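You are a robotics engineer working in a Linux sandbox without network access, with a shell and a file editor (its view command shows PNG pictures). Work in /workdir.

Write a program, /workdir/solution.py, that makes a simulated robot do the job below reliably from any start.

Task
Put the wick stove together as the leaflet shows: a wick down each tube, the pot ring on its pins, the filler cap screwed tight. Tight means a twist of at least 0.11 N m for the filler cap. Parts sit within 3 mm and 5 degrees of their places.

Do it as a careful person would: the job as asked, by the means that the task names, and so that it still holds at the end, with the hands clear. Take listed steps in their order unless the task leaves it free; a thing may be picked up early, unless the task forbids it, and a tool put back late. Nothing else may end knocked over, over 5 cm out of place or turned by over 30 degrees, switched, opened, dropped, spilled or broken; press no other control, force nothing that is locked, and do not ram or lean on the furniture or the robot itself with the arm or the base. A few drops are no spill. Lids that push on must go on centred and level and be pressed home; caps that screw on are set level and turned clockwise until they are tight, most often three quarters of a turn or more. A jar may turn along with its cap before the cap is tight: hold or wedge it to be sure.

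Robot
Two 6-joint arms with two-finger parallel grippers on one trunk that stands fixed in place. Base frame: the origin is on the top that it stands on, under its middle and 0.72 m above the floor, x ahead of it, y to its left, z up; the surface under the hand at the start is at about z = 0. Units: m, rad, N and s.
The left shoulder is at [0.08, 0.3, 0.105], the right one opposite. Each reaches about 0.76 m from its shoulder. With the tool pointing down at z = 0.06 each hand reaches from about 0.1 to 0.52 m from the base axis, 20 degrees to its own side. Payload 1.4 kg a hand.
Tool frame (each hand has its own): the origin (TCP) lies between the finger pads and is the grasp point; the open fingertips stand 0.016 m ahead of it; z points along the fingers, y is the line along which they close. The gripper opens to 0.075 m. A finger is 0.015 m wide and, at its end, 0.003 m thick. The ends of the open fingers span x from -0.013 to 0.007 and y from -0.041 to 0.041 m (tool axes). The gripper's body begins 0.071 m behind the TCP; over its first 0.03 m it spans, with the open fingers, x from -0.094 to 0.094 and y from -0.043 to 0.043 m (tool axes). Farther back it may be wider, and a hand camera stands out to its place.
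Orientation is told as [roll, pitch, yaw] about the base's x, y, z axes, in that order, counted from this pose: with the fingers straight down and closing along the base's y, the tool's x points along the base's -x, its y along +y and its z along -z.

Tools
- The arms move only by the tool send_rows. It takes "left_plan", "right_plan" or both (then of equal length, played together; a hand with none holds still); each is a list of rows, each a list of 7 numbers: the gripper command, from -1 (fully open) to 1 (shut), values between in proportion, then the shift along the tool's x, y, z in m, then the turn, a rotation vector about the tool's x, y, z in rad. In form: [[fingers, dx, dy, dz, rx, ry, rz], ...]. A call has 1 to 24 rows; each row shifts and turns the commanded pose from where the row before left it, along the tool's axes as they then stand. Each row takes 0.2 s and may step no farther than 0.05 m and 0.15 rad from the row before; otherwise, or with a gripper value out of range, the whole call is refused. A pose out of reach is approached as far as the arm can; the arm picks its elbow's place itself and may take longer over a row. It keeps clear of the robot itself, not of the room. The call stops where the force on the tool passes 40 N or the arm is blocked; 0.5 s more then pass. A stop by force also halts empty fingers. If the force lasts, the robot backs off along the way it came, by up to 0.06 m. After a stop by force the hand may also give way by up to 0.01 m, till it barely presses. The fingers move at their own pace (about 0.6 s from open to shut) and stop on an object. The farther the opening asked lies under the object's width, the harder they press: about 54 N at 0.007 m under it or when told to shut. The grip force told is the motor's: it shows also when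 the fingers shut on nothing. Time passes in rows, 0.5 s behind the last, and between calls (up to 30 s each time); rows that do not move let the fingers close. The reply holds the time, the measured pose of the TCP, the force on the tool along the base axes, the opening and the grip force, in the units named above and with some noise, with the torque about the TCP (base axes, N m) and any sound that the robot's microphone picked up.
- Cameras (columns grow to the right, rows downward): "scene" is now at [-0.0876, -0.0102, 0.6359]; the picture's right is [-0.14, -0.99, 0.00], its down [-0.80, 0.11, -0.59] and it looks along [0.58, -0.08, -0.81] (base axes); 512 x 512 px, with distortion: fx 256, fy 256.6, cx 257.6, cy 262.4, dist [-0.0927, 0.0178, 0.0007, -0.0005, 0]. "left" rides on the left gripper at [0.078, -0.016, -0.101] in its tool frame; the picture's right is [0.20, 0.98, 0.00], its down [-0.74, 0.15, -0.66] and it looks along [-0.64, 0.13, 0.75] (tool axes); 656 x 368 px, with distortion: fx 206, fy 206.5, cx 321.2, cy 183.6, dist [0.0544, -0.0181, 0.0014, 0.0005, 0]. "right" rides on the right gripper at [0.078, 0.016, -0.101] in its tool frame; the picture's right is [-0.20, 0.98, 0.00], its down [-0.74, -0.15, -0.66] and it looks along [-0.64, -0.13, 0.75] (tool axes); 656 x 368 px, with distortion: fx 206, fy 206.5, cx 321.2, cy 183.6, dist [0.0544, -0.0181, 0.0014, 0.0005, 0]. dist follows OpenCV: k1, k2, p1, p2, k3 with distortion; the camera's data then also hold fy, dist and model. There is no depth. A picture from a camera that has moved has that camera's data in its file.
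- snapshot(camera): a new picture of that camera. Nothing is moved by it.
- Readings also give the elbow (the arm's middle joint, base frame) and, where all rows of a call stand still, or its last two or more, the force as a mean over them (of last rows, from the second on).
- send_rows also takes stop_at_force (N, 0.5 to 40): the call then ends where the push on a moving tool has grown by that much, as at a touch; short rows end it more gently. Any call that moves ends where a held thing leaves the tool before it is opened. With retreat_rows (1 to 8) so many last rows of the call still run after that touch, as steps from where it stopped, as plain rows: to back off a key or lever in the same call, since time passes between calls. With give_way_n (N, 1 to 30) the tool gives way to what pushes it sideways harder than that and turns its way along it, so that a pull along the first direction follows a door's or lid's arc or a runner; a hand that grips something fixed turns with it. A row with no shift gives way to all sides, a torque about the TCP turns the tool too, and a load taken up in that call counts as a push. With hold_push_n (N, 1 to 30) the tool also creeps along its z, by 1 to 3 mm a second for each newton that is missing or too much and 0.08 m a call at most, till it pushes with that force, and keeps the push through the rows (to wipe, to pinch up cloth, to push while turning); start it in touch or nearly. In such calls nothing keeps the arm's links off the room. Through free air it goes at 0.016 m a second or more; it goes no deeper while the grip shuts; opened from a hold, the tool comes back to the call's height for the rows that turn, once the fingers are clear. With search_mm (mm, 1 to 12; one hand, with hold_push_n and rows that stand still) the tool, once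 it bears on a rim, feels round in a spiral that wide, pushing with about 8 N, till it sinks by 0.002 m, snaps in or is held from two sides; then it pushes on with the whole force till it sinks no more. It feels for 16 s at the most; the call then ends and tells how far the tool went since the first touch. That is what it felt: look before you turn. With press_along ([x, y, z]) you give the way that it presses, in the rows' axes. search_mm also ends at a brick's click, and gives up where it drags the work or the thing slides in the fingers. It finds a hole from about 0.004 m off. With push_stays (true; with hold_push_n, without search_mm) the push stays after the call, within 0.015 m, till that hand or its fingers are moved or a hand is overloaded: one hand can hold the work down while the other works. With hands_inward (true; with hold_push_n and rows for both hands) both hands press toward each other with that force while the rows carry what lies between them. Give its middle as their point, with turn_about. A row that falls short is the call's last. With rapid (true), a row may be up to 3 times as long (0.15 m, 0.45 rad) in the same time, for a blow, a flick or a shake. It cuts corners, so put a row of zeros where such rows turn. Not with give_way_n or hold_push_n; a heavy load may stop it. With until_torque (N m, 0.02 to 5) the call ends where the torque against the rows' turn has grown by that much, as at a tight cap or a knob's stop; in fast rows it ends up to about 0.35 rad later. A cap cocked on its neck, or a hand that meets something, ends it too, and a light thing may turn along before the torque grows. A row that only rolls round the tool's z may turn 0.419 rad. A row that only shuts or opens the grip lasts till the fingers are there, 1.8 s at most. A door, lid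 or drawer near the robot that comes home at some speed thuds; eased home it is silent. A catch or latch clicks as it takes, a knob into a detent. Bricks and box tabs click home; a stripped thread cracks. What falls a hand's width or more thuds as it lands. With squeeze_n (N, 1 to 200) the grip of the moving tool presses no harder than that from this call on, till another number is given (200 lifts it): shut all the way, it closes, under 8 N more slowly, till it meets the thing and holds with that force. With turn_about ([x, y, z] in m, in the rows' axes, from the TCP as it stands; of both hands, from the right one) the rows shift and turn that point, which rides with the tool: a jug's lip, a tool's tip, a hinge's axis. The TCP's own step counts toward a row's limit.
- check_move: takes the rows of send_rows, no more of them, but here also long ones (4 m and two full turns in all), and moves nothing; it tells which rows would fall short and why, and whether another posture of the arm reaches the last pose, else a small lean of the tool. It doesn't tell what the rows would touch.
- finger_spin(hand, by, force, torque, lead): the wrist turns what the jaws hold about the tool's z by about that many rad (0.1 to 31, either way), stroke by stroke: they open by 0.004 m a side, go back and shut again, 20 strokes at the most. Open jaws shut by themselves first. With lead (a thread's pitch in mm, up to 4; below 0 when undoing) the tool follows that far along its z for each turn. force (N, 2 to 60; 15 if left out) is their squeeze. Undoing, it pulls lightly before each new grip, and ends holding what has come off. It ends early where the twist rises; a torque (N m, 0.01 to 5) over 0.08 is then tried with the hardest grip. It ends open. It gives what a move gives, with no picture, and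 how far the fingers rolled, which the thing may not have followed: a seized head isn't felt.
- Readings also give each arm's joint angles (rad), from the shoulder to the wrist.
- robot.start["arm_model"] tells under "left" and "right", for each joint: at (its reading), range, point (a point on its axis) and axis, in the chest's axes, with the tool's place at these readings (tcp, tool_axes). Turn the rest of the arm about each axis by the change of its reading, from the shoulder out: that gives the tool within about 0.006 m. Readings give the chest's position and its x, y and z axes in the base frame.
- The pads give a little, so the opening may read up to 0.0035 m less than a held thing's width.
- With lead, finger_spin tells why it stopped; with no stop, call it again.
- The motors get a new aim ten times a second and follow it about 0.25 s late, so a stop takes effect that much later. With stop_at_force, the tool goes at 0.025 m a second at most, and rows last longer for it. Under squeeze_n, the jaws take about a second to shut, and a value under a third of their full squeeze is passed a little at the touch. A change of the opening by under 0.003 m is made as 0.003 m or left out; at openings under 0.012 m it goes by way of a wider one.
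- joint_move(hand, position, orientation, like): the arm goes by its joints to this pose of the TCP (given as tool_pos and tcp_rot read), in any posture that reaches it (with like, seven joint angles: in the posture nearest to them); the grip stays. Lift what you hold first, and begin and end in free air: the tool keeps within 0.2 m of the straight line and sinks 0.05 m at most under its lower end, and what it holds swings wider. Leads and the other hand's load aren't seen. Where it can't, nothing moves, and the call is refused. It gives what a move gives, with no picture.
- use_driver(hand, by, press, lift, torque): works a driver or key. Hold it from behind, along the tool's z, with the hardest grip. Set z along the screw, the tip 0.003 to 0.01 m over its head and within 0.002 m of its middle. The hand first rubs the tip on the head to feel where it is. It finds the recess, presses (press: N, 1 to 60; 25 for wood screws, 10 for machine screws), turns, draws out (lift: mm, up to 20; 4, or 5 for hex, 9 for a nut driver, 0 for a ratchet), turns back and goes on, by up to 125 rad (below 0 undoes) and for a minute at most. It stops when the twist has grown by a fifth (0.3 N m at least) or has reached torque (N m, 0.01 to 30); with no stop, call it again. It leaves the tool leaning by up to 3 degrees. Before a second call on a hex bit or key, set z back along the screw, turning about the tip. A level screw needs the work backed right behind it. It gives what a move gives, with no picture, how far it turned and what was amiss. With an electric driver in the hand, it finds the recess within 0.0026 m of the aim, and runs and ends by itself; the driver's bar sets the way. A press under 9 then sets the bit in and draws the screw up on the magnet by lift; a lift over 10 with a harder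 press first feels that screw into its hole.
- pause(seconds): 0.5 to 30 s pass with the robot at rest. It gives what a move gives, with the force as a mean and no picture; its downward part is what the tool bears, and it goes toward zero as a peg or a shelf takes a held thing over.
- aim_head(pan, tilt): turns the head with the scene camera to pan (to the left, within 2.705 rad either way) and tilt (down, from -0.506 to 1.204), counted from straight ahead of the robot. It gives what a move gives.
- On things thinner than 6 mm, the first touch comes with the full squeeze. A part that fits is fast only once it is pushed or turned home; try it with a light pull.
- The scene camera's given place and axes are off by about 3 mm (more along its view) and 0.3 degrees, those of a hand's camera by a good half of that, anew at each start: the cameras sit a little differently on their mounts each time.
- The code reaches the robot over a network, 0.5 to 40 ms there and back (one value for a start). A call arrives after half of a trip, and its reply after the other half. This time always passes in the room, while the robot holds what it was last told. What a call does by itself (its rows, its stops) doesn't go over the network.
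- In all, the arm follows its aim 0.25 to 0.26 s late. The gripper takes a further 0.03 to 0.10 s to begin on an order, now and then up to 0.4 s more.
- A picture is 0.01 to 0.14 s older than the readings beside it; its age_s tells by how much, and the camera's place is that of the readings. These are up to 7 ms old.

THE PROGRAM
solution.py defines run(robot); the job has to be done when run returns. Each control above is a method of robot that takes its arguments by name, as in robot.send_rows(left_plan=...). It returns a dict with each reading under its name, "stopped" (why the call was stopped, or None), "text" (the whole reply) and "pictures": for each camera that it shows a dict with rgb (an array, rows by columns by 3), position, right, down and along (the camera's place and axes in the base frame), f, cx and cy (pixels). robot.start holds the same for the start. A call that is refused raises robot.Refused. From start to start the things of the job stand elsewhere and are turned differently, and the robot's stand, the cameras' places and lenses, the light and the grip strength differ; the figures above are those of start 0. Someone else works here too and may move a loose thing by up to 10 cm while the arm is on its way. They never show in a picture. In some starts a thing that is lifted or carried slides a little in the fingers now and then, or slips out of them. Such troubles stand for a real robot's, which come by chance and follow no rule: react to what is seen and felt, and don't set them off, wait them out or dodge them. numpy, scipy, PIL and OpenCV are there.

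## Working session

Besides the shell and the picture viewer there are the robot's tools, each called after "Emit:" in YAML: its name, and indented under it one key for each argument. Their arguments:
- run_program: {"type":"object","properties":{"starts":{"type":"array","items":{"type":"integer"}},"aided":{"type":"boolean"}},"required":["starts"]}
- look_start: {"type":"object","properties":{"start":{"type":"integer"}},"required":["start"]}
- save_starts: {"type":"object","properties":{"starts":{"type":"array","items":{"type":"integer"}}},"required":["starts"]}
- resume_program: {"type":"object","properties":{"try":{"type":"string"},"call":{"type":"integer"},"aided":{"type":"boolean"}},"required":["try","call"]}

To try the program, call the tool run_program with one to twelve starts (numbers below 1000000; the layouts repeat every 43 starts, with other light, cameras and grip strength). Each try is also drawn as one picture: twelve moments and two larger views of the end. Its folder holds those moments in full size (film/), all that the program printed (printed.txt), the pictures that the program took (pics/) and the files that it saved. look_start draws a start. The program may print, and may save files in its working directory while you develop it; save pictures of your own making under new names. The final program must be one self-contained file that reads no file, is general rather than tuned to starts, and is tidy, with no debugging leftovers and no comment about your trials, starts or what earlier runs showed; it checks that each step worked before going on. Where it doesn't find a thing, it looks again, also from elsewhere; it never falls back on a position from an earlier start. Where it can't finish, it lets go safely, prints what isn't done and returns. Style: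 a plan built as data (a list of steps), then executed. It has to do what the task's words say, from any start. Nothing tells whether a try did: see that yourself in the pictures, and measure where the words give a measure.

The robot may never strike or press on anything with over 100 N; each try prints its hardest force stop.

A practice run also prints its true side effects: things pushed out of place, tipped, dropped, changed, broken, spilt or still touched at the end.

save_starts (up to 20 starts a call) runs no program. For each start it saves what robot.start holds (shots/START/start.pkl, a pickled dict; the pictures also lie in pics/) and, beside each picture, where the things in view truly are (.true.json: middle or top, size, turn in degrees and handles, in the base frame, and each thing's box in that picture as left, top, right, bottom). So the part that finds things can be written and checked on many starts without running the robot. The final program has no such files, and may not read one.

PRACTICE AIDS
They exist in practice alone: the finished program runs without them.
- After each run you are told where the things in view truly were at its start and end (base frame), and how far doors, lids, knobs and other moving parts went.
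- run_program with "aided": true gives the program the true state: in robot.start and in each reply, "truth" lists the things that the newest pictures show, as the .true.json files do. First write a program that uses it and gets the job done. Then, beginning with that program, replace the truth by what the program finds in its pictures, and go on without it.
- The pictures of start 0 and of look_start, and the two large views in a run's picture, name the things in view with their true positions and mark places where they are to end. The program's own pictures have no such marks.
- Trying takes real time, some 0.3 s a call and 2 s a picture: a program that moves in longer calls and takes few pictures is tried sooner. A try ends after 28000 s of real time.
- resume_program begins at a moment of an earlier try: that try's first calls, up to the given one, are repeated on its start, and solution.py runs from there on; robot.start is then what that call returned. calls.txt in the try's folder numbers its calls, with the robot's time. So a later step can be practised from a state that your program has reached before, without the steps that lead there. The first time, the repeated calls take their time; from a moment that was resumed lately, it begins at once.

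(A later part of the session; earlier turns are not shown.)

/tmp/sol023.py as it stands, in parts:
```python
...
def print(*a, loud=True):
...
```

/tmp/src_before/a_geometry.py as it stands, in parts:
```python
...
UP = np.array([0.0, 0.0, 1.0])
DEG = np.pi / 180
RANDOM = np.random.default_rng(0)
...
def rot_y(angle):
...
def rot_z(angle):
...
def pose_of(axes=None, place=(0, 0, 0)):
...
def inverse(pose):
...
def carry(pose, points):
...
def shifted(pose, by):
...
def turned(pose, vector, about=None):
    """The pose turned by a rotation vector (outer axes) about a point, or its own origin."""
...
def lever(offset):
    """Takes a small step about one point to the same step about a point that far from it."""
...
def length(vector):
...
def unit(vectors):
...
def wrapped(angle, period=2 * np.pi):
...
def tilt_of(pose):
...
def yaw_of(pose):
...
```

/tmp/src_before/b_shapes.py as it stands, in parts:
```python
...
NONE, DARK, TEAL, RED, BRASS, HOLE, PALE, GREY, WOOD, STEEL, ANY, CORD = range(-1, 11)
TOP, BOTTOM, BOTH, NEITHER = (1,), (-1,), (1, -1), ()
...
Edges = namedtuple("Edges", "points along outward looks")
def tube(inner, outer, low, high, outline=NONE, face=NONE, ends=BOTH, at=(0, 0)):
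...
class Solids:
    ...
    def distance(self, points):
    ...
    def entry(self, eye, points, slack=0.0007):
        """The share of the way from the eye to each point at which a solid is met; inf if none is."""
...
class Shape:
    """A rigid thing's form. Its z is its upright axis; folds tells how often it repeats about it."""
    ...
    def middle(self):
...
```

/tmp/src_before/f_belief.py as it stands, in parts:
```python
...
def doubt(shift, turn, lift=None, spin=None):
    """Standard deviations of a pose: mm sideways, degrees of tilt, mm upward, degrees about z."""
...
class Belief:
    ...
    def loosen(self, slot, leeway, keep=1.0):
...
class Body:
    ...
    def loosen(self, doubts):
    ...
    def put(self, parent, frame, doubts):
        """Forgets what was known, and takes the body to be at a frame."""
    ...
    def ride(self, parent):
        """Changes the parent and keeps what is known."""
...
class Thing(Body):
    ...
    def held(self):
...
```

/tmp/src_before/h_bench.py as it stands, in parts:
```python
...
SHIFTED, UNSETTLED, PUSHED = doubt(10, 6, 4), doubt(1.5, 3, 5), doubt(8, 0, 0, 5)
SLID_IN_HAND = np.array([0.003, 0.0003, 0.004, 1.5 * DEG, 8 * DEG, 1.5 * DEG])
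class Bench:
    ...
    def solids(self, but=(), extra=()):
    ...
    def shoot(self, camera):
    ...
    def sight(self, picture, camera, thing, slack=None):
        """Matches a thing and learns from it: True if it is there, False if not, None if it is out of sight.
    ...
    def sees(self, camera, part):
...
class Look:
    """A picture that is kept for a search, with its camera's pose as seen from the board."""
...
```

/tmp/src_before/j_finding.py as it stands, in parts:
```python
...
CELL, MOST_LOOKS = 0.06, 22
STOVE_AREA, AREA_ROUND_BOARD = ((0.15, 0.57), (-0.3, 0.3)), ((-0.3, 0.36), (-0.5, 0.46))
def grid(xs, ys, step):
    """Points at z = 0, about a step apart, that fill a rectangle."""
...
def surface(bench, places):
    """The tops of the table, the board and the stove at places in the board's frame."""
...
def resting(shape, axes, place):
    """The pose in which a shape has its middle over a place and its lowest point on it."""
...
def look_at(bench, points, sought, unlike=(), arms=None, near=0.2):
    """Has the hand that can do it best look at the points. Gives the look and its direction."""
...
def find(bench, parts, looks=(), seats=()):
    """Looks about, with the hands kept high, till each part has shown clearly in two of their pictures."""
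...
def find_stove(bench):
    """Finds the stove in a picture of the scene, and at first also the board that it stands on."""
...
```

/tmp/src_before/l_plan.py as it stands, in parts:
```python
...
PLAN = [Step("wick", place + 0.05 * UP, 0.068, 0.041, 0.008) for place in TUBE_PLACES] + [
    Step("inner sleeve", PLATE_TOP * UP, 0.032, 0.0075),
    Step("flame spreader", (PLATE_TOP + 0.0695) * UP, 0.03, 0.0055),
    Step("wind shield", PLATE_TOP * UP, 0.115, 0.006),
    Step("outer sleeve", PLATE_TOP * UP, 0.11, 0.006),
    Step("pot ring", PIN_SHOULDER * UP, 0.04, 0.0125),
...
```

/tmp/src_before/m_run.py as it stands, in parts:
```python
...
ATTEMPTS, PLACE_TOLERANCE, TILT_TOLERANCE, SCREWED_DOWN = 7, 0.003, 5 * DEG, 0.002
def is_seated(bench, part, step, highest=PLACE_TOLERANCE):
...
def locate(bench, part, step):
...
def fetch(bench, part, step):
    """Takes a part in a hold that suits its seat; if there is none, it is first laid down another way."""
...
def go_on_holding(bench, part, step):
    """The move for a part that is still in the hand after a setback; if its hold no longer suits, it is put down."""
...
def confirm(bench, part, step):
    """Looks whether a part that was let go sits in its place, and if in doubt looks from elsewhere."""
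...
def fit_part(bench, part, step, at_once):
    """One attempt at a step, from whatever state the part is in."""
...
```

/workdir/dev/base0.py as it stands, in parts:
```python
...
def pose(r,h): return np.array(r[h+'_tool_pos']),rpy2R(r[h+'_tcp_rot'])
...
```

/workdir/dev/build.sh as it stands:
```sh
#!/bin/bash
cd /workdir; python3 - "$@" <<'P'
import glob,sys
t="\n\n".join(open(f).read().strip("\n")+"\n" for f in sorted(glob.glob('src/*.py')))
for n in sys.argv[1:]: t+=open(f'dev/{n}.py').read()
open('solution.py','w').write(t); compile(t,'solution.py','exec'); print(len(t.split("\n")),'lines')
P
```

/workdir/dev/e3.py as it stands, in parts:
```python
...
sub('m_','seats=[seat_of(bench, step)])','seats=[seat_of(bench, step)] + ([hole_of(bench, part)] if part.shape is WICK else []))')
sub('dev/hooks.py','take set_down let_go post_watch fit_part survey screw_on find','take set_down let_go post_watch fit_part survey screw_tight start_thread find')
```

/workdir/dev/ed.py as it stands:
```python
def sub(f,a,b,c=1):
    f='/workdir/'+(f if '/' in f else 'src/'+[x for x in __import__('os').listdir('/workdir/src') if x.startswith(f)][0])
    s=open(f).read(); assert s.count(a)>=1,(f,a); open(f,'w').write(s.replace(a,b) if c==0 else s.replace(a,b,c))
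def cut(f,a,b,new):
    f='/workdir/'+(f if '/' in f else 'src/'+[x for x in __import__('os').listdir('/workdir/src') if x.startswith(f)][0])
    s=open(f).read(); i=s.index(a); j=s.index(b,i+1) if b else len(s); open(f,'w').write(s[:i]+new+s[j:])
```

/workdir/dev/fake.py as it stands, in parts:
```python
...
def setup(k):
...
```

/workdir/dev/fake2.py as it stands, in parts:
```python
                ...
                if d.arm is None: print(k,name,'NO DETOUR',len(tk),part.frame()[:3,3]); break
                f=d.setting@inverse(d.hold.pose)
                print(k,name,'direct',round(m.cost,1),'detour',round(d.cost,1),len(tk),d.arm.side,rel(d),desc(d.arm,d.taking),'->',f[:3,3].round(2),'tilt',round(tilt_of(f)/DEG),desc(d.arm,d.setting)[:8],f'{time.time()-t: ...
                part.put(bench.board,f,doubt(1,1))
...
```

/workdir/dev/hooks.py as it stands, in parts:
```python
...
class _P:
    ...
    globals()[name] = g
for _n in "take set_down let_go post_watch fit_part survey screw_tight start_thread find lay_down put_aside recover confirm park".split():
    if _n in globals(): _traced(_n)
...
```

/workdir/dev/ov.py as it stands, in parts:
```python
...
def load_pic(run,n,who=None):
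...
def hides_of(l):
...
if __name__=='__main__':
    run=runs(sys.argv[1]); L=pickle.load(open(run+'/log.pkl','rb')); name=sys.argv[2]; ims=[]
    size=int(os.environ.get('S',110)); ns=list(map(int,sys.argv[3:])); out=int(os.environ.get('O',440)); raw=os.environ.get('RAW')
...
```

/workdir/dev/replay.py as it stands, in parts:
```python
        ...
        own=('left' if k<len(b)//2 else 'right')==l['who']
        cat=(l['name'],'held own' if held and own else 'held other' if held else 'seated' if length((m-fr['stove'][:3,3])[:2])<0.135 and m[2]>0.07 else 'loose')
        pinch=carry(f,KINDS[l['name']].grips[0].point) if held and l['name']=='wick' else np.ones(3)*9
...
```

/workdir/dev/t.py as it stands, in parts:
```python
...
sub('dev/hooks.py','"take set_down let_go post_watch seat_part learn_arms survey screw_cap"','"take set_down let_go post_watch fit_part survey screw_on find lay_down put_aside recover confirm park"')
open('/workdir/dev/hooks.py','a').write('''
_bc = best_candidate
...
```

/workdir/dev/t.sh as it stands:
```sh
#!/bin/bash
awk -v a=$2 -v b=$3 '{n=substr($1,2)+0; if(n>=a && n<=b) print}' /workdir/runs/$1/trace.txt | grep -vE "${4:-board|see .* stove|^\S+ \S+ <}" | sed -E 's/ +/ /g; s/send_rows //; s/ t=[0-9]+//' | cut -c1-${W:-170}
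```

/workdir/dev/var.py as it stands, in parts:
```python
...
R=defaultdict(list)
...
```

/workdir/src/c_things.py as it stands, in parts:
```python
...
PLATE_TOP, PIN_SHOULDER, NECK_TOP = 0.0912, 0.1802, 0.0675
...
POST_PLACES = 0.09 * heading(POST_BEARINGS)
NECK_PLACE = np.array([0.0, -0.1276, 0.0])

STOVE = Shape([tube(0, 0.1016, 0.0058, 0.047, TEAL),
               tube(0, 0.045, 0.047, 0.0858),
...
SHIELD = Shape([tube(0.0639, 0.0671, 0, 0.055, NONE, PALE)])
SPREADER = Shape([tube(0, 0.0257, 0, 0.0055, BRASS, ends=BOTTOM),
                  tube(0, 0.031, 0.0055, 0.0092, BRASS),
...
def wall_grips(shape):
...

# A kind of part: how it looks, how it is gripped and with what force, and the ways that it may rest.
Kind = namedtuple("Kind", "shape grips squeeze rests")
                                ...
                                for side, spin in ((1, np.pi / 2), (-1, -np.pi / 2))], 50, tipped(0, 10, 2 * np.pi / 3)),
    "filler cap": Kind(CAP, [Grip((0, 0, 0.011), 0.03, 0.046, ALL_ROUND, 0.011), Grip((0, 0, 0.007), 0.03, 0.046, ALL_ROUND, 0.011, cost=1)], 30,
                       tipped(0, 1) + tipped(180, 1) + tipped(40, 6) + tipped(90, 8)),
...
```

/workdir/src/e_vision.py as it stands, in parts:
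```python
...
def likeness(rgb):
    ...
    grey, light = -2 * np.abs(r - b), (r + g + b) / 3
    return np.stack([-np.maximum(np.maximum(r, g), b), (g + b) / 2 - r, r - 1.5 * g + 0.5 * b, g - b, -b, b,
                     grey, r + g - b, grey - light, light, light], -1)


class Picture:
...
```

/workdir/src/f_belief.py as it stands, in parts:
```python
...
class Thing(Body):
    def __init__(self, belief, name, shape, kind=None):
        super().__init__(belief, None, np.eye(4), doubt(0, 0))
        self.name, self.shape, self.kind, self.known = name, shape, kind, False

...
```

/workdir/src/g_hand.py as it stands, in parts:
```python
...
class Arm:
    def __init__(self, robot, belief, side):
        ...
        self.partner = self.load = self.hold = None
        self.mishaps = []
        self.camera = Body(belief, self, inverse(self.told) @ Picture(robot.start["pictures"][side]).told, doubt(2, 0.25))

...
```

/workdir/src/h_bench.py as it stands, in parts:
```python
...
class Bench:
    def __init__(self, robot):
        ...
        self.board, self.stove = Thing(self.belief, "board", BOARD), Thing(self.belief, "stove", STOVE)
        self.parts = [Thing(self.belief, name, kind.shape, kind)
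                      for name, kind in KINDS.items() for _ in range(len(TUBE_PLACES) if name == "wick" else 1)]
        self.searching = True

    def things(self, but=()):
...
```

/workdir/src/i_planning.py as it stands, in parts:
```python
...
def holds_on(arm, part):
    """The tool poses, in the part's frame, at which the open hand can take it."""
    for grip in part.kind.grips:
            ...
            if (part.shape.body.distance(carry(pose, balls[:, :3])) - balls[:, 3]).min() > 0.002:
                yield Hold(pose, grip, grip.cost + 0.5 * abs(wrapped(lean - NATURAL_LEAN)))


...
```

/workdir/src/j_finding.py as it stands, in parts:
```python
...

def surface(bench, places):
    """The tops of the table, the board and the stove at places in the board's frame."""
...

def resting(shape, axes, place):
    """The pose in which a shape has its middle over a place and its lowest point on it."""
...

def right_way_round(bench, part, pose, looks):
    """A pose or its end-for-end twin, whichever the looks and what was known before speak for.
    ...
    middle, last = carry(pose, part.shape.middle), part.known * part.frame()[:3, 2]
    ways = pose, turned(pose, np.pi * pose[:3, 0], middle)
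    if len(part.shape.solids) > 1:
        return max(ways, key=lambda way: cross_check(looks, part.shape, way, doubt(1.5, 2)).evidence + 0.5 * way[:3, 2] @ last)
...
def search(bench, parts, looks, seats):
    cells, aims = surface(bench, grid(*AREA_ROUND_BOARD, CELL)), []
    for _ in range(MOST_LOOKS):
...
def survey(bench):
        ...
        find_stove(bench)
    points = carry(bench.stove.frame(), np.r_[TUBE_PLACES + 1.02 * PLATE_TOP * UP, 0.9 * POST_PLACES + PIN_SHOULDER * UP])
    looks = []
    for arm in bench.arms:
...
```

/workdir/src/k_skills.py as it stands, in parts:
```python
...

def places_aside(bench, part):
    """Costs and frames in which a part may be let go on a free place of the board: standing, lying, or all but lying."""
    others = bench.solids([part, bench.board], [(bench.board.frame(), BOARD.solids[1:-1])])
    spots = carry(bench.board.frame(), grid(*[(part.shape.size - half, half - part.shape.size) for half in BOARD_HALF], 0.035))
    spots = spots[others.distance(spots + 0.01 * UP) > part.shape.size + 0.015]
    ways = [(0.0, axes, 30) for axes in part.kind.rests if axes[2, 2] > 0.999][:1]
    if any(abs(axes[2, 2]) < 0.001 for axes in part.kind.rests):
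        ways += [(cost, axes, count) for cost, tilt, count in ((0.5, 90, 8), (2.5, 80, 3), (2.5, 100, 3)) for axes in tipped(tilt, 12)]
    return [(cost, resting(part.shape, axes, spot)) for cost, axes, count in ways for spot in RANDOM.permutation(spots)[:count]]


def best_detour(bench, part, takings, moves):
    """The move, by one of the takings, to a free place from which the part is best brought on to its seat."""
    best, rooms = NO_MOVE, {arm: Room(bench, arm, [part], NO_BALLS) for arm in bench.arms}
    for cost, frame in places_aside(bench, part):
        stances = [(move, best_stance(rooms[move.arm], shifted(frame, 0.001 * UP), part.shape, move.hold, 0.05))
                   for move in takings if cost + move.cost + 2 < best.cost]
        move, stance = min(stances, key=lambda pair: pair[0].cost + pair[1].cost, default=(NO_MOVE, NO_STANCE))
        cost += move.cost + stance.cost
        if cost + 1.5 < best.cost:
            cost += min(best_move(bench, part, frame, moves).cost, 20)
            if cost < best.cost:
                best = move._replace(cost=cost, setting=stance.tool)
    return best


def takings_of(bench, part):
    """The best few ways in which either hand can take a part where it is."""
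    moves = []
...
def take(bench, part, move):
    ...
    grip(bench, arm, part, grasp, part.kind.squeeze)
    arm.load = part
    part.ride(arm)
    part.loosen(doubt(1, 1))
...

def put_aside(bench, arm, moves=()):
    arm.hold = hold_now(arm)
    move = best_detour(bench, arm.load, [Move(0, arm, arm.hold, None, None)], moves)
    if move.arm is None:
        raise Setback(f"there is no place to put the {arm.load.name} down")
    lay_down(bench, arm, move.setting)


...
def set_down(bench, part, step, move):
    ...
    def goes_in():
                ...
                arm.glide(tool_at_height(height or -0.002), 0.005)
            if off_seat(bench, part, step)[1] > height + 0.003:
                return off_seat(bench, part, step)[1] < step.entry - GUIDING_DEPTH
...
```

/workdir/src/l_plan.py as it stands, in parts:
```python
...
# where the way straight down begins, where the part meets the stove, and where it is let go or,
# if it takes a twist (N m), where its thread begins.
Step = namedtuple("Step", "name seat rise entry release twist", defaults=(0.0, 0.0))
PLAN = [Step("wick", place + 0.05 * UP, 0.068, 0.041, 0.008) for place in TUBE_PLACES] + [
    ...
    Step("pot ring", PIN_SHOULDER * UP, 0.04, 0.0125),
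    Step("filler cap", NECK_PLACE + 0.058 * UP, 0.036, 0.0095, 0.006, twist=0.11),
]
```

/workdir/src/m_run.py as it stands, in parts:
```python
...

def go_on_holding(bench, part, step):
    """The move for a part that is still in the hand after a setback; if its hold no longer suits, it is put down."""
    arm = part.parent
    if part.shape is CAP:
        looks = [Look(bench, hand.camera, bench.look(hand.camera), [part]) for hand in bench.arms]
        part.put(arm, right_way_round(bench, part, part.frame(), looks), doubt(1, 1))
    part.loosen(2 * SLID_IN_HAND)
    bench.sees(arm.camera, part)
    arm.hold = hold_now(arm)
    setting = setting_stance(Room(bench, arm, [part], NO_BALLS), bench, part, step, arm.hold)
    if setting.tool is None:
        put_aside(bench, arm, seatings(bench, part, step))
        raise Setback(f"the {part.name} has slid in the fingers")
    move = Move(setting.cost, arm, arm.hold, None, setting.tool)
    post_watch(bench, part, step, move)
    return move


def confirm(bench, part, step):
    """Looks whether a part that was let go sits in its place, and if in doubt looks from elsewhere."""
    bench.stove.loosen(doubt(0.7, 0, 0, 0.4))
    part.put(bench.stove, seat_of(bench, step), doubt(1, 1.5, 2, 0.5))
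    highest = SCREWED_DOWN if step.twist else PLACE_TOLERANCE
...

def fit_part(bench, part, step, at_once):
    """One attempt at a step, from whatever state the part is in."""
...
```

```bash
cd /workdir/dev; cat > capt.py <<'E'
from ov import *
import copy
from collections import defaultdict
def like(kind):
    def f(rgb):
        v=_lk(rgb); r,g,b=np.moveaxis(np.log(np.maximum(rgb,0)+8),-1,0); v[...,RED]=r-g+kind*(b-g); return v
    return f
_lk=likeness
import lib
class Creased(Shape):
    def edges(s,eye):
        a=CAP.edges(eye); b=s.cre.edges(eye)
        side=((eye-b.points)*unit(b.points*[1,1,0])).sum(1)>0.02*np.linalg.norm(eye-b.points,axis=1)
        return Edges(*[np.r_[x,y[side]] for x,y in zip(a,b)])
C2=Creased(CAP.solids,spacing=0.002); C2.cre=Shape([tube(0,0.0149,0,0.017,face=ANY,ends=TOP)],spacing=0.002)
cases=[]
for run in sorted(glob.glob('/workdir/runs/02[35]*')):
    L=pickle.load(open(run+'/log.pkl','rb'))
    for l in L:
        if l['name']!='filler cap' or l['who']=='scene' or not l['truth'] or not l['res']: continue
        o=[o for o in l['truth'] if 'cap' in o['name']]
        if not o: continue
        f=l['frame']
        if 'start49' in run and l['n']==480: f=l['before']
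        if abs(tilt_of(f)/DEG-o[0]['tilt'])>2.5: continue
        b=l['balls']; d=CAP.body.distance(carry(inverse(f),b[:,:3]))-b[:,3]; k=d.argmin(); held=d[k]<0.001
        own=('left' if k<len(b)//2 else 'right')==l['who']
        m=carry(f,CAP.middle); fr=dict(l['all'])
        cat='held own' if held and own else 'held other' if held else 'seated' if length((m-fr['stove'][:3,3])[:2])<0.135 and m[2]>0.07 else 'loose'
        if cat=='seated' and l['n']%3: continue
        cases.append((cat,run,l,f,load_pic(run,l['n'])))
print(len(cases))
for kind,sh in ((0,CAP),(0.5,CAP),(0.5,C2),(0.8,CAP),(0.8,C2)):
    lib.likeness=like(kind); R=defaultdict(list)
    for cat,run,l,f,shot in cases:
        pic=Picture(shot); H=hides_of(l); m=carry(f,CAP.middle); ax=l['cam'][:3,0]
        lee=lever(f[:3,3]-m)@np.c_[np.r_[np.eye(3)*0.002,np.zeros((3,3))],np.r_[np.zeros((3,3)),np.eye(3)*2*DEG],np.r_[0,0,0,ax*8*DEG]]
        for t in (0,8,-8):
            mt=fit(pic,l['cam'],sh,turned(f,ax*t*DEG,m),lee@lee.T,H)
            if mt is None or mt.extent<12: continue
            e=np.arccos(min(1,mt.pose[:3,2]@f[:3,2]))/DEG
            R[cat].append((mt.score,e,length(carry(mt.pose,CAP.middle)-m)*1000,is_fair(mt)))
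            if 'start49' in run and l['n']==480: print('   49:',t,round(mt.score,2),round(e,1))
    print(kind,'crease' if sh is C2 else '')
    for c,v in R.items(): v=np.array(v); print(f"  {c:11s} n {len(v)} score {v[:,0].mean():.2f} min {v[:,0].min():.2f} tilt med {np.median(v[:,1]):.1f} >5: {(v[:,1]>5).mean():.2f} pos {np.median(v[:,2]):.1f} fair {v[:,3].mean():.2f}")
E
time python3 capt.py
```

```text
265
   49: 0 0.87 9.7
   49: 8 0.87 14.3
   49: -8 0.82 9.5
0 
  loose       n 99 score 0.85 min 0.64 tilt med 0.8 >5: 0.07 pos 0.5 fair 1.00
  held own    n 345 score 0.74 min 0.40 tilt med 0.7 >5: 0.10 pos 0.4 fair 1.00
  held other  n 234 score 0.84 min 0.53 tilt med 2.1 >5: 0.12 pos 0.4 fair 1.00
  seated      n 114 score 0.79 min 0.45 tilt med 1.2 >5: 0.05 pos 0.8 fair 1.00
   49: 0 0.85 9.8
   49: 8 0.88 13.2
   49: -8 0.82 9.4
0.5 
  loose       n 99 score 0.86 min 0.59 tilt med 0.8 >5: 0.08 pos 0.4 fair 1.00
  held own    n 345 score 0.79 min 0.44 tilt med 0.7 >5: 0.07 pos 0.4 fair 1.00
  held other  n 234 score 0.86 min 0.57 tilt med 2.1 >5: 0.08 pos 0.4 fair 1.00
  seated      n 114 score 0.81 min 0.52 tilt med 1.1 >5: 0.02 pos 0.7 fair 1.00
   49: 0 0.83 9.9
   49: 8 0.84 12.9
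   49: -8 0.79 9.5
0.5 crease
  loose       n 99 score 0.80 min 0.57 tilt med 1.7 >5: 0.06 pos 0.6 fair 1.00
  held own    n 345 score 0.79 min 0.34 tilt med 1.3 >5: 0.12 pos 0.9 fair 1.00
  held other  n 237 score 0.78 min 0.59 tilt med 2.3 >5: 0.09 pos 0.5 fair 1.00
  seated      n 114 score 0.79 min 0.52 tilt med 1.2 >5: 0.04 pos 0.7 fair 1.00
   49: 0 0.88 9.8
   49: 8 0.85 13.2
   49: -8 0.82 9.2
0.8 
  loose       n 99 score 0.87 min 0.60 tilt med 0.8 >5: 0.07 pos 0.5 fair 1.00
  held own    n 345 score 0.80 min 0.43 tilt med 0.7 >5: 0.06 pos 0.4 fair 1.00
  held other  n 234 score 0.86 min 0.68 tilt med 1.9 >5: 0.08 pos 0.4 fair 1.00
  seated      n 114 score 0.81 min 0.51 tilt med 1.0 >5: 0.03 pos 0.8 fair 1.00
   49: 0 0.84 9.9
   49: 8 0.82 13.0
   49: -8 0.81 9.6
0.8 crease
  loose       n 99 score 0.81 min 0.61 tilt med 1.8 >5: 0.08 pos 0.6 fair 1.00
  held own    n 345 score 0.79 min 0.34 tilt med 1.3 >5: 0.11 pos 0.9 fair 1.00
  held other  n 237 score 0.78 min 0.53 tilt med 2.3 >5: 0.10 pos 0.5 fair 1.00
  seated      n 114 score 0.79 min 0.52 tilt med 1.1 >5: 0.05 pos 0.7 fair 1.00
real	2m2.418s
user	3m57.222s
sys	0m1.120s
```

```bash
cd /workdir; W=175 dev/t.sh 023_start19 419 455 | head -70
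```

```text
[419] left rows=14 p=[ 0.1758 -0.0733 0.1534] F=[0.2, 0.6, 0.1] T=[-0.02, 0.01, 0.03] w=0.0184 g=0.1 
[419] move filler cap right cost 5.1 lean 40 grip (0, 0, 0.011) from [ 0.252 -0.375 0.023] tilt 2
[419] > take filler cap 
[420] right rows=2 p=[ 0.2821 -0.3827 0.1575] F=[0.5, 0.7, -0.3] T=[0.03, 0.05, -0.04] w=0.0458 g=0.0 
[421] right rows=24 p=[ 0.2492 -0.3737 0.0809] F=[0.0, 0.6, -0.3] T=[0.04, 0.02, 0.03] w=0.0458 g=0.1 
[422] right rows=1 p=[ 0.2492 -0.3736 0.0809] F=[0.5, 0.5, 0.4] T=[0.03, 0.01, 0.01] w=0.0458 g=0.1 
[423] see right filler cap: True 0.80/51 0.78/39 moved 1.7mm 0.7deg | err [ 1.7 0.5 -0.5] tilt 2/0 z [0.015, 0.032]
[424] right rows=4 p=[ 0.2506 -0.3727 0.0622] F=[-0.2, -0.3, 0.7] T=[0.05, 0.02, -0.04] w=0.0458 g=0.2 
[425] see right filler cap: True 0.77/51 0.79/51 moved 0.5mm 0.2deg | err [ 1.4 0.4 -0.3] tilt 1/0 z [0.015, 0.032]
[426] right rows=5 p=[ 0.2503 -0.3721 0.0331] F=[0.3, 0.5, 0.4] T=[-0.01, 0.03, -0.01] w=0.0458 g=0.0 
[427] right rows=4 p=[ 0.2503 -0.3718 0.0326] F=[0.3, -0.3, 1.3] T=[0.0, -0.02, 0.0] w=0.0298 g=28.3 {'squeeze_n': 30} 
[428] right rows=6 p=[ 0.2511 -0.3718 0.0787] F=[0.1, 1.5, -0.8] T=[-0.02, 0.03, 0.01] w=0.0298 g=28.5 
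[429] see right filler cap: True 0.74/31 0.74/31 moved 0.6mm 0.3deg | err [0.6 0.2 0.1] tilt 1/0 z [0.061, 0.078]
[429] > set_down filler cap filler cap 
[430] right rows=18 p=[ 0.3187 -0.1066 0.1275] F=[-1.1, -0.1, -0.1] T=[0.0, 0.04, 0.0] w=0.0298 g=27.7 
[430] > post_watch filler cap filler cap 
[431] see right filler cap: True 0.81/31 0.67/31 moved 0.2mm 0.7deg | err [0.3 0.4 0.4] tilt 1/1 z [0.108, 0.126]
[432] see left filler cap: True 0.77/15 moved 1.2mm 0.4deg | err [ 0.7 -0.4 1. ] tilt 1/1 z [0.108, 0.126]
[433] right rows=5 p=[ 0.3159 -0.1008 0.1109] F=[0.6, 0.2, 0.6] T=[-0.01, 0.03, 0.03] w=0.0298 g=27.3 
[434] see right filler cap: True 0.54/31 0.58/31 moved 0.1mm 0.3deg | err [0.6 0.1 1.3] tilt 0/1 z [0.092, 0.109]
[435] see left filler cap: True 0.84/15 moved 0.0mm 0.0deg | err [0.6 0.1 1.3] tilt 0/1 z [0.092, 0.109]
[436] right rows=3 p=[ 0.3156 -0.1008 0.1046] F=[0.3, 0.5, 0.0] T=[-0.01, 0.01, 0.03] w=0.0298 g=28.0 
[437] see right filler cap: True 0.56/31 0.58/33 moved 0.1mm 0.2deg | err [-0.1 -0.8 1.1] tilt 0/1 z [0.086, 0.103]
[438] see left filler cap: True 0.84/15 moved 0.2mm 0.1deg | err [-0.1 -0.7 1. ] tilt 0/1 z [0.085, 0.103]
[438] off_seat filler cap: side 1.4 up 13.6 tilt 0.1
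[439] right rows=3 p=[ 0.3158 -0.1009 0.1032] F=[-0.9, 0.3, -0.2] T=[-0.02, -0.01, 0.02] w=0.0298 g=27.8 
[440] right rows=3 p=[ 0.3164 -0.1017 0.104 ] F=[-0.9, -0.2, -0.8] T=[0.02, 0.02, -0.02] w=0.0298 g=28.2 
[441] see right filler cap: True 0.54/31 0.48/33 moved 0.1mm 0.1deg | err [ 0.3 -1.1 1.4] tilt 0/1 z [0.085, 0.102]
[442] see left filler cap: True 0.85/15 moved 0.2mm 0.1deg | err [ 0.2 -1. 1.3] tilt 0/1 z [0.085, 0.102]
[442] off_seat filler cap: side 0.9 up 12.9 tilt 0.1
[443] right rows=4 p=[ 0.3175 -0.1029 0.098 ] F=[-3.1, -1.1, 2.3] T=[-0.04, -0.1, -0.09] w=0.0298 g=28.4 
[443] off_seat filler cap: side 0.5 up 6.9 tilt 0.5
[443] off_seat filler cap: side 0.5 up 6.9 tilt 0.5
[443] > start_thread right filler cap filler cap
[443] > park left
[444] left rows=21 p=[0.3528 0.3038 0.2261] F=[1.0, 0.2, 1.7] T=[-0.01, 0.04, 0.02] w=0.0184 g=0.1 
[445] right rows=3 p=[ 0.3175 -0.1027 0.0979] F=[0.4, -0.2, 3.2] T=[-0.02, 0.0, 0.03] w=0.0298 g=28.2 
[446] right rows=20 p=[ 0.3111 -0.1017 0.0951] F=[1.8, 1.5, -2.5] T=[0.06, 0.11, 0.01] w=0.0298 g=27.4 {'until_torque': 0.154} stopped in row 17 (right hand): the torque grew 
[447] right rows=18 p=[ 0.3176 -0.103 0.0984] F=[-4.3, -0.8, -1.4] T=[-0.02, -0.09, -0.01] w=0.0296 g=27.0 
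[447] setback: the cap is cocked on its thread
[447] > recover 
[448] > fit_part filler cap filler cap
[449] see right filler cap: True 0.70/32 0.70/32 moved 0.8mm 2.2deg | err [-0.1 0.2 -0.1] tilt 2/0 z [0.079, 0.096]
[449] > post_watch filler cap filler cap 
[450] left rows=22 p=[ 0.1855 -0.1196 0.2423] F=[0.1, 1.6, -1.2] T=[-0.05, 0.01, -0.04] w=0.0184 g=0.2 
[450] > set_down filler cap filler cap 
[451] right rows=3 p=[ 0.3194 -0.1014 0.1096] F=[-1.0, 0.0, -0.6] T=[0.0, -0.03, -0.06] w=0.0296 g=27.2 
[452] right rows=7 p=[ 0.315 -0.1032 0.1258] F=[1.7, -0.2, 0.5] T=[-0.01, 0.0, 0.0] w=0.0296 g=27.1 
[452] > post_watch filler cap filler cap 
[453] see right filler cap: True 0.88/32 0.88/32 moved 0.3mm 0.7deg | err [ 0.3 0.6 -0.2] tilt 1/3 z [0.106, 0.125]
[454] see left filler cap: True 0.87/14 moved 1.1mm 0.4deg | err [ 0.3 -0.3 0.1] tilt 1/3 z [0.106, 0.125]
[455] right rows=5 p=[ 0.3149 -0.1033 0.1109] F=[0.9, -0.3, 0.1] T=[-0.01, 0.01, 0.03] w=0.0296 g=26.8 
```

```bash
cd /workdir/dev; cat > /tmp/e.py <<'E'
from ed import *
sub('e_','r - 1.5 * g + 0.5 * b','r - 1.8 * g + 0.8 * b')
# holds seen end-on
sub('i_','''    """The tool poses, in the part's frame, at which the open hand can take it."""''',
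 '''    """The holds in which the open hand can take a part. Seen end-on, a part hardly shows its tilt, so those cost more."""''')
sub('i_','''                yield Hold(pose, grip, grip.cost + 0.5 * abs(wrapped(lean - NATURAL_LEAN)))''',
'''                end_on = abs(unit((pose @ arm.camera.pose)[:3, 3] - grip.point)[2]) > np.cos(22 * DEG)
                yield Hold(pose, grip, grip.cost + 0.5 * abs(wrapped(lean - NATURAL_LEAN)) + 1.5 * end_on)''')
# kinds
cut('c_','# A kind of part',None,'''# Ways to put a part aside: a cost, the tilt at which it is let go, and the tilt at which it comes to rest.
STANDING, LYING = [(0.0, 0, 0)], [(0.5, 90, 90), (2.5, 80, 90), (2.5, 100, 90)]

# A kind of part: how it looks, how it is gripped and with what force, how it may be found and how put aside.
Kind = namedtuple("Kind", "shape grips squeeze rests asides")
KINDS = {
    "wick": Kind(WICK, [Grip((0, 0, 0.052), 0.0078, 0.02, FROM_ABOVE),
                        Grip((0, 0, 0.05), 0.0078, 0.02, ALL_ROUND, 0.0155, cost=1)],
                 20, tipped(90, 14, np.pi), LYING),
    "inner sleeve": Kind(INNER_SLEEVE, [Grip((0, 0, 0.062), 0.0586, 0.075, ALL_ROUND)],
                         25, tipped(0, 1) + tipped(90, 10, np.pi), STANDING + LYING),
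    "flame spreader": Kind(SPREADER, [Grip((0, 0, 0.02), 0.018, 0.034, FROM_ABOVE, 0.011),
                                      Grip((0, 0, 0.0073), 0.062, 0.075, ALL_ROUND, 0.011, cost=3)],
                           30, tipped(0, 1) + tipped(180, 1) + tipped(30, 6) + tipped(150, 6), STANDING + [(2.5, 45, 0)]),
    "wind shield": Kind(SHIELD, wall_grips(SHIELD), 50, tipped(0, 1) + tipped(11, 6) + tipped(90, 10, np.pi), STANDING),
    "outer sleeve": Kind(OUTER_SLEEVE, wall_grips(OUTER_SLEEVE),
                         50, tipped(0, 1) + tipped(14, 6) + tipped(90, 10, np.pi), STANDING + [(2.5, 25, 0)]),
    "pot ring": Kind(POT_RING, [Grip((side * 0.04, 0, 0.015), 0.0052, 0.02, FROM_ABOVE, 0.004, side * np.pi / 2) for side in (1, -1)],
                     50, tipped(0, 10, 2 * np.pi / 3), STANDING),
    "filler cap": Kind(CAP, [Grip((0, 0, 0.011), 0.03, 0.046, ALL_ROUND, 0.011),
                             Grip((0, 0, 0.007), 0.03, 0.046, ALL_ROUND, 0.011, cost=1)],
                       30, tipped(0, 1) + tipped(180, 1) + tipped(40, 6) + tipped(90, 8), STANDING + LYING),
}
''')
cut('k_','def places_aside','def takings_of','''def places_aside(bench, part):
    """Free places on the board: a cost, the frame in which a part is let go there, and that in which it comes to rest."""
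    others = bench.solids([part, bench.board], [(bench.board.frame(), BOARD.solids[1:-1])])
    spots = carry(bench.board.frame(), grid(*[(part.shape.size - half, half - part.shape.size) for half in BOARD_HALF], 0.035))
    spots = spots[others.distance(spots + 0.01 * UP) > part.shape.size + 0.015]
    for cost, tilt, rest in part.kind.asides:
        headings, count = (1, 30) if tilt == 0 else (12, 8 if tilt == rest else 3)
        for loosed, settled in zip(tipped(tilt, headings), tipped(rest, headings)):
            for spot in RANDOM.permutation(spots)[:count]:
                yield cost, resting(part.shape, loosed, spot), resting(part.shape, settled, spot)


def best_detour(bench, part, takings, moves):
    """The move, by one of the takings, to a free place from which the part is best brought on to its seat."""
    best, rooms = NO_MOVE, {arm: Room(bench, arm, [part], NO_BALLS) for arm in bench.arms}
    for cost, loosed, settled in places_aside(bench, part):
        stances = [(move, best_stance(rooms[move.arm], shifted(loosed, 0.001 * UP), part.shape, move.hold, 0.05))
                   for move in takings if cost + move.cost + 2 < best.cost]
        move, stance = min(stances, key=lambda pair: pair[0].cost + pair[1].cost, default=(NO_MOVE, NO_STANCE))
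        cost += move.cost + stance.cost
        if cost + 1.5 < best.cost:
            cost += min(best_move(bench, part, settled, moves).cost, 20)
            if cost < best.cost:
                best = move._replace(cost=cost, setting=stance.tool)
    return best


''')
# cap must sit on its thread
sub('l_','''# if it takes a twist (N m), where its thread begins.
Step = namedtuple("Step", "name seat rise entry release twist", defaults=(0.0, 0.0))''',
'''# if it takes a twist (N m), where its thread begins. If it stays over that by more than the play, it is stuck.
Step = namedtuple("Step", "name seat rise entry release twist play", defaults=(0.0, 0.0, 0.003))''')
sub('l_','twist=0.11)','twist=0.11, play=0.0015)')
sub('k_','> height + 0.003:','> height + step.play:')
# levels
cut('j_','def surface','def resting','''def surface(bench):
    """Places on the tops of the table, the board and the stove: one for each level in each cell of a grid."""
    places = grid(*AREA_ROUND_BOARD, CELL / 3)
    below, sky = carry(bench.board.frame(), places) - UP, bench.board.middle() + 100 * UP
    shares = bench.solids(bench.parts).entry(sky, below)
    tops, places = sky + shares[shares < 1, None] * (below[shares < 1] - sky), places[shares < 1]
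    keys = np.c_[(places[:, :2] - np.array(AREA_ROUND_BOARD)[:, 0]) // CELL, np.round(tops[:, 2] / BOARD_TOP)]
    return np.array([tops[(keys == key).all(axis=1)].mean(axis=0) for key in np.unique(keys, axis=0)])


''')
sub('j_','surface(bench, grid(*AREA_ROUND_BOARD, CELL))','surface(bench)')
sub('j_','''def right_way_round(''','''def end_for_end(part, pose):
    return turned(pose, np.pi * pose[:3, 0], carry(pose, part.shape.middle))


def right_way_round(''')
sub('j_','ways = pose, turned(pose, np.pi * pose[:3, 0], middle)','ways = pose, end_for_end(part, pose)')
sub('j_','if len(part.shape.solids) > 1:','if part.shape not in PLAIN_TUBES:')
sub('c_','SPREADER = Shape(','PLAIN_TUBES = WICK, INNER_SLEEVE, OUTER_SLEEVE, SHIELD\nSPREADER = Shape(')
sub('j_','''    points = carry(bench.stove.frame(), np.r_[TUBE_PLACES + 1.02 * PLATE_TOP * UP, 0.9 * POST_PLACES + PIN_SHOULDER * UP])
''','''    points = carry(bench.stove.frame(), BURNER)
''')
sub('c_','NECK_PLACE = np.array([0.0, -0.1276, 0.0])\n','NECK_PLACE = np.array([0.0, -0.1276, 0.0])\nBURNER = np.r_[TUBE_PLACES + 1.02 * PLATE_TOP * UP, 0.9 * POST_PLACES + PIN_SHOULDER * UP]\n')
# run
sub('m_','''    if move.arm is None:
        raise Setback(f"no hand can take the {part.name}")''','''    if move.arm is None:
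        if part.shape in PLAIN_TUBES:
            part.put(part.parent, end_for_end(part, part.frame()), doubt(1.5, 2))
        raise Setback(f"no hand can take the {part.name}")''')
cut('m_','def go_on_holding','def confirm','''def go_on_holding(bench, part, step):
    """The move for a part that is still in the hand after a setback.

    If its hold no longer suits, or has failed twice, the part is put down and there is no move."""
    arm = part.parent
    if part.shape is CAP:
        looks = [Look(bench, hand.camera, bench.look(hand.camera), [part]) for hand in bench.arms]
        part.put(arm, right_way_round(bench, part, part.frame(), looks), doubt(1, 1))
    part.loosen(2 * SLID_IN_HAND)
    bench.sees(arm.camera, part)
    arm.hold, arm.failed_holds = hold_now(arm), arm.failed_holds + 1
    setting = setting_stance(Room(bench, arm, [part], NO_BALLS), bench, part, step, arm.hold)
    if (setting.tool is None or arm.failed_holds >= 2) and put_aside(bench, arm, seatings(bench, part, step)):
        return None
    if setting.tool is None:
        raise Setback(f"the {part.name} has slid in the fingers")
    move = Move(setting.cost, arm, arm.hold, None, setting.tool)
    post_watch(bench, part, step, move)
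    return move


''')
sub('k_','''def put_aside(bench, arm, moves=()):
''','''def put_aside(bench, arm, moves=()):
    """Puts down what a hand holds, where one of the moves can take it again. Tells whether there was a place for it."""
''')
sub('k_','''    if move.arm is None:
        raise Setback(f"there is no place to put the {arm.load.name} down")
    lay_down(bench, arm, move.setting)
''','''    if move.arm:
        lay_down(bench, arm, move.setting)
    return bool(move.arm)
''')
sub('k_','    arm.load = part\n','    arm.load, arm.failed_holds = part, 0\n')
sub('g_','        self.mishaps = []\n','        self.mishaps, self.failed_holds = [], 0\n')
sub('f_','self.name, self.shape, self.kind, self.known = name, shape, kind, False','self.name, self.shape, self.kind = name, shape, kind\n        self.known = self.fitted = False')
sub('h_','        self.searching = True\n','        self.searching, self.fallen = True, None\n')
sub('h_','''        self.parts = [Thing(self.belief, name, kind.shape, kind)
                      for name, kind in KINDS.items() for _ in range(len(TUBE_PLACES) if name == "wick" else 1)]
''','''        self.parts = [Thing(self.belief, step.name, KINDS[step.name].shape, KINDS[step.name]) for step in PLAN]
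''')
cut('m_','def fit_part',None,'''def fit_part(bench, part, step):
    """One attempt at a step, from whatever state the part is in."""
    move = go_on_holding(bench, part, step) if part.held() else None
    untouched = part.shape is WICK and not move and not any(arm.mishaps for arm in bench.arms)
    if not move and not untouched:
        locate(bench, part, step)
    if not move and not is_seated(bench, part, step, PLACE_TOLERANCE + step.release * bool(step.twist)):
        move = fetch(bench, part, step)
    if move:
        set_down(bench, part, step, move)
        if step.twist:
            park(bench, move.arm.partner)
            start_thread(bench, move.arm, part, step)
        let_go(bench, move.arm)
    if step.twist:
        screw_tight(bench, part, step)
    confirm(bench, part, step)
    part.ride(bench.stove)
    part.fitted = True


def review(bench):
    """After a fall: finds the fallen part, and takes back the steps whose parts it has knocked out of their places."""
    fitted = [(part, step) for part, step in zip(bench.parts, PLAN) if part.fitted and part.shape is not WICK]
    if not fitted:
        return
    find(bench, [bench.fallen])
    sightings = {part: set() for part, _ in fitted}
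    for arm in bench.arms:
        look, _ = look_at(bench, carry(bench.stove.frame(), BURNER), [], arms=[arm], near=0.23)
        for part, _ in fitted:
            sightings[part].add(bench.sight(look.picture, arm.camera, part, UNSETTLED))
    for part, step in fitted:
        if sightings[part] - {None} == {False} or not is_seated(bench, part, step):
            find(bench, [part], seats=[seat_of(bench, step)])
            part.fitted = not part.known or is_seated(bench, part, step)
            if part.fitted:
                part.put(bench.stove, seat_of(bench, step), doubt(1, 1))
                part.known = True


def recover(bench):
    """Opens a hand that holds nothing, and looks what a setback has changed about the stove."""
    for arm in bench.arms:
        if arm.fingers == SHUT and not (arm.load and arm.grips()):
            bench.fallen = arm.load
            release(bench, arm)
    if bench.stove.known and bench.sight(bench.shoot(bench.head), bench.head, bench.stove, PUSHED) is False:
        find_stove(bench)
    if bench.fallen:
        review(bench)
        bench.fallen = None


def persist(bench, attempt):
    """Makes attempts till one succeeds. Whatever has gone wrong, the next one begins with a fresh look."""
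    for arm in bench.arms:
        arm.mishaps.clear()
    for count in range(ATTEMPTS):
        try:
            if count:
                recover(bench)
            attempt(bench)
            return True
        except Exception as setback:
            print(f"setback: {setback}")
            for arm in bench.arms:
                arm.mishaps.append(arm.joints)
    return False


def to_do(bench):
    return [(part, step) for part, step in zip(bench.parts, PLAN) if not part.fitted]


def do_next_step(bench):
    fit_part(bench, *to_do(bench)[0])


def clear_hands(bench):
    for arm in bench.arms:
        if arm.load and not put_aside(bench, arm):
            raise Setback(f"there is no place to put the {arm.load.name} down")
    for arm in sorted(bench.arms, key=lambda arm: -arm.tool[2, 3]):
        park(bench, arm)


def run(robot):
    bench = Bench(robot)
    if persist(bench, survey):
        for _ in range(2 * len(PLAN)):
            if not to_do(bench) or not persist(bench, do_next_step):
                break
    if bench.stove.known:
        persist(bench, clear_hands)
    left = [step.name for _, step in to_do(bench)]
    print("not done: " + ", ".join(left) if left else "the stove is put together")
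''')
sub('dev/hooks.py','recover confirm park"','recover confirm park review"')
open('/workdir/dev/hooks.py','a').write('''
_persist = persist
def persist(bench, attempt):
    def g(b):
        try: attempt(b)
        except Setback: raise
        except Exception: print("BUG", _tb.format_exc()); raise
    return _persist(bench, g)
_recover = recover
def recover(bench):
    try: _recover(bench)
    except Setback: raise
    except Exception: print("BUG", _tb.format_exc()); raise
''')
E
PYTHONPATH=. python3 /tmp/e.py; ./build.sh hooks; cd ..; cat > dev/drops.py <<'E'


# dev: let parts fall on their way, to exercise the recovery
_DROP_NAMES = ["wick", "inner sleeve", "flame spreader", "wind shield", "outer sleeve", "pot ring", "filler cap"]
_DROP_P = {"wick": 0.34, "pot ring": 0.5}
_decided, _rng, _armed = set(), None, [False]
_set_down = set_down
def set_down(bench, part, step, move):
    global _rng
    _rng = _rng or np.random.default_rng(int(abs(bench.robot.start["left_tool_pos"][2]) * 1e4 + abs(bench.head.pose[0, 3]) * 1e7))
    _armed[0] = part not in _decided and part.name in _DROP_NAMES and _rng.random() < _DROP_P.get(part.name, 0.8)
    _decided.add(part)
    return _set_down(bench, part, step, move)
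_send = Arm.send
def _send_drop(arm, aims, **k):
    if _armed[0] and arm.load and len(aims) > 8:
        _armed[0] = False
        n = int(_rng.uniform(0.1, 0.95) * (len(aims) - 2))
        _send(arm, aims[:n])
        arm.fingers = 1 - 2 * min((arm.hold.grip.width + 0.012) / FULL_OPENING, 1)
        _send(arm, aims[n:n + 2] + aims[n + 1:n + 2])
        print("DROPPED", arm.load.name, arm.load.middle().round(3), "stove", arm.load.belief.members[6].frame()[:2, 3].round(3) if 0 else _P.bench.stove.frame()[:2, 3].round(3))
        arm.fingers = SHUT
        _send(arm, [arm.aim] * 4)
        raise Setback("dev drop")
    return _send(arm, aims, **k)
Arm.send = _send_drop
_persist2 = persist
def persist(bench, attempt):
    ok = _persist2(bench, attempt)
    if not ok and attempt is do_next_step:
        part = to_do(bench)[0][0]
        print("GAVE UP ON", part.name, part.known, part.middle().round(3), round(tilt_of(part.frame()) / DEG))
        for arm in bench.arms:
            if arm.load: _persist2(bench, clear_hands)
        part.fitted = True
        return True
    return ok
E
sed -i 's/d.setting@inverse(d.hold.pose)$/d.setting@inverse(d.hold.pose)/' dev/fake2.py; time python3 dev/fake.py 0 1 3 6 16 19 2>&1 | tail -30
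```

```text
2147 lines
Traceback (most recent call last):
  File "/workdir/dev/fake.py", line 45, in <module>
    rise=rise_over(part.shape,part.frame(),m.taking); travel(bench,arm,arm.joints_for(above(m.taking,rise))); arm.glide(m.taking); arm.load=part; part.ride(arm); arm.glide(above(arm.tool,rise))
                                                                                      ^^^^^
NameError: name 'above' is not defined. Did you mean: 'Move'?
real	0m3.253s
user	0m3.360s
sys	0m0.065s
```

```bash
cd /workdir; sed -i 's/(above(/(m.hold.above(/g' dev/fake.py; (time python3 dev/fake.py 0 1 3 6 2>&1 | grep -v sweeps | tail -30) & (time python3 dev/fake2.py 1:cap 6:inner 0:inner 1:inner 6:cap) ; wait
cat > dev/fake3.py <<'E'
"""fake3.py K name tilt N: random resting poses of a fallen part; which can be handled"""
from fake import *
k,name,tilt,N=int(sys.argv[1]),sys.argv[2],float(sys.argv[3]),int(sys.argv[4])
robot,bench=setup(k); bench.searching=False; rng=np.random.default_rng(5)
for part,step in zip(bench.parts,PLAN):
    if name in step.name: break
    part.put(bench.stove,seat_of(bench,step),doubt(1,1))
moves=seatings(bench,part,step); cells=surface(bench); others=bench.solids([part]); print(len(cells),'cells')
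rel=lambda m:round(np.arctan2(m.hold.pose[0,2],-m.hold.pose[2,2])/DEG)
n=0
while n<N:
    c=cells[rng.integers(len(cells))]+np.r_[rng.uniform(-.01,.01,2),0]
    if not (0.12<c[0]<0.55 and abs(c[1])<0.45): continue
    if len(sys.argv)>5 and c[2]<0.05: continue
    f=resting(part.shape,rot_z(rng.uniform(0,6.28))@rot_y(tilt*DEG),c)
    if not -0.0005<others.distance(carry(f,part.shape.hull)).min()<0.002: continue
    n+=1; out=f"{c.round(2)} yaw {yaw_of(f@pose_of(rot_y(-tilt*DEG)))/DEG:.0f}:"; t=time.time()
    for flip in range(1+(part.shape in PLAIN_TUBES)):
        part.put(bench.board,end_for_end(part,f) if flip else f,doubt(1,1)); ok=False
        for _ in range(3):
            m=best_move(bench,part,part.frame(),moves)
            if m.cost>=8:
                d=best_detour(bench,part,takings_of(bench,part),moves)
                if d.cost<m.cost:
                    g=d.setting@inverse(d.hold.pose); tl=round(tilt_of(g)/DEG); out+=f" detour {d.cost:.1f} lean {rel(d)} to {tl}"
                    part.put(bench.board,resting(part.shape,rot_z(np.arctan2(g[1,2],g[0,2]))@rot_y(np.pi/2 if tl>70 else 0),[*carry(g,part.shape.middle)[:2],0.015]),doubt(1,1)); continue
            if m.arm: out+=f" direct {m.cost:.1f} {m.arm.side} lean {rel(m)} w {m.hold.grip.width}"; ok=True
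            else: out+=" NONE"
            break
        if ok: break
    print(out,f"{time.time()-t:.0f}s")
E
(python3 dev/fake3.py 16 outer 90 12 > /tmp/o1 &  python3 dev/fake3.py 16 spreader 155 8 > /tmp/o2; wait; cat /tmp/o1 /tmp/o2)
```

```text
1 cap direct inf detour 10.6 17 right -130 lean 50 q [ 0.43 -0.52  2.75  0.78  0.71 -1.4 ] -> [ 0.22 -0.08  0.03] tilt 100 lean 30  13s
1 cap direct 3.5 right 70 lean 30 q [0.48 0.38 1.92 1.15 1.14 0.94] clr [   7. 1022.  163.  978.]
6 inner direct inf detour 6.8 2 left 130 lean 46 q [0.45 0.85 1.17 0.33 1.57 0.6 ] -> [0.29 0.27 0.04] tilt 90 lean 40  4s
6 inner direct 2.6 left 50 lean 41 q [-0.7   0.29  2.12  1.11  0.94  0.67] clr [  10. 1015.  108.  978.]
0 inner direct inf detour 7.3 4 left 130 lean 41 q [0.39 0.86 1.08 0.48 1.67 0.43] -> [0.29 0.31 0.04] tilt 90 lean 41  6s
0 inner direct 3.9 left 80 lean 16 q [ 0.25  0.36  1.75  1.15  1.82 -0.24] clr [  10. 1025.  102.  978.]
1 inner direct inf detour 6.0 3 left 130 lean 40 q [0.3  0.75 1.26 0.46 1.76 0.23] -> [ 0.24 -0.09  0.04] tilt 90 lean 40  4s
1 inner direct 3.1 right 60 lean 30 q [0.16 0.19 2.11 1.04 1.08 1.16] clr [  13. 1033.  126.  978.]
6 cap direct 5.9 right -60 lean 29 q [ 1.02 -0.68  2.68  0.86  2.    0.96] clr [   7. 1007.   14.  978.]
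0 inner sleeve NONE [0.5573 0.071  0.029 ] [1. 0. 0.] 0.5s
1 inner sleeve NONE [0.5473 0.153  0.029 ] [1. 0. 0.] 0.4s
1 filler cap NONE [ 0.145  -0.144   0.0175] [-0.  0. -1.] 1.5s
6 inner sleeve NONE [0.5433 0.01   0.029 ] [1. 0. 0.] 0.5s
252 cells
[0.38 0.03 0.11] yaw 128: detour 5.9 lean 10 to 0 direct 2.9 left lean 50 w 0.002799999999999997 1s
[ 0.31 -0.14  0.08] yaw 30: NONE NONE 0s
[ 0.37 -0.31  0.03] yaw -49: NONE direct 3.3 right lean 50 w 0.002799999999999997 0s
[ 0.38 -0.39  0.03] yaw 26: NONE direct 3.4 right lean 50 w 0.002799999999999997 0s
[ 0.36 -0.32  0.03] yaw -52: NONE direct 3.3 right lean 50 w 0.002799999999999997 0s
[ 0.37 -0.26  0.03] yaw 41: NONE direct 3.6 right lean 50 w 0.002799999999999997 0s
[ 0.37 -0.32  0.03] yaw -52: NONE direct 3.3 right lean 50 w 0.002799999999999997 0s
[ 0.47 -0.27  0.03] yaw 68: NONE direct 3.4 right lean 50 w 0.002799999999999997 0s
[ 0.47 -0.31  0.03] yaw 68: NONE NONE 0s
[ 0.37 -0.02  0.11] yaw 115: NONE direct 5.0 right lean 50 w 0.002799999999999997 0s
[ 0.47 -0.33  0.03] yaw -136: direct 3.4 right lean 50 w 0.002799999999999997 0s
[ 0.32 -0.01  0.11] yaw 169: NONE NONE 0s
252 cells
[ 0.38 -0.01  0.11] yaw 123: NONE 1s
[ 0.36 -0.02  0.11] yaw -85: NONE 1s
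[0.33 0.08 0.06] yaw 119: NONE 2s
[0.28 0.19 0.04] yaw -9: NONE 4s
[ 0.37 -0.26  0.03] yaw -131: NONE 3s
[ 0.47 -0.27  0.03] yaw -20: NONE 2s
[ 0.48 -0.27  0.03] yaw -90: NONE 4s
[0.23 0.03 0.06] yaw -32: NONE 3s
real	0m31.775s
user	0m30.688s
sys	0m0.064s

real	2m1.401s
user	2m8.202s
sys	0m0.061s
```

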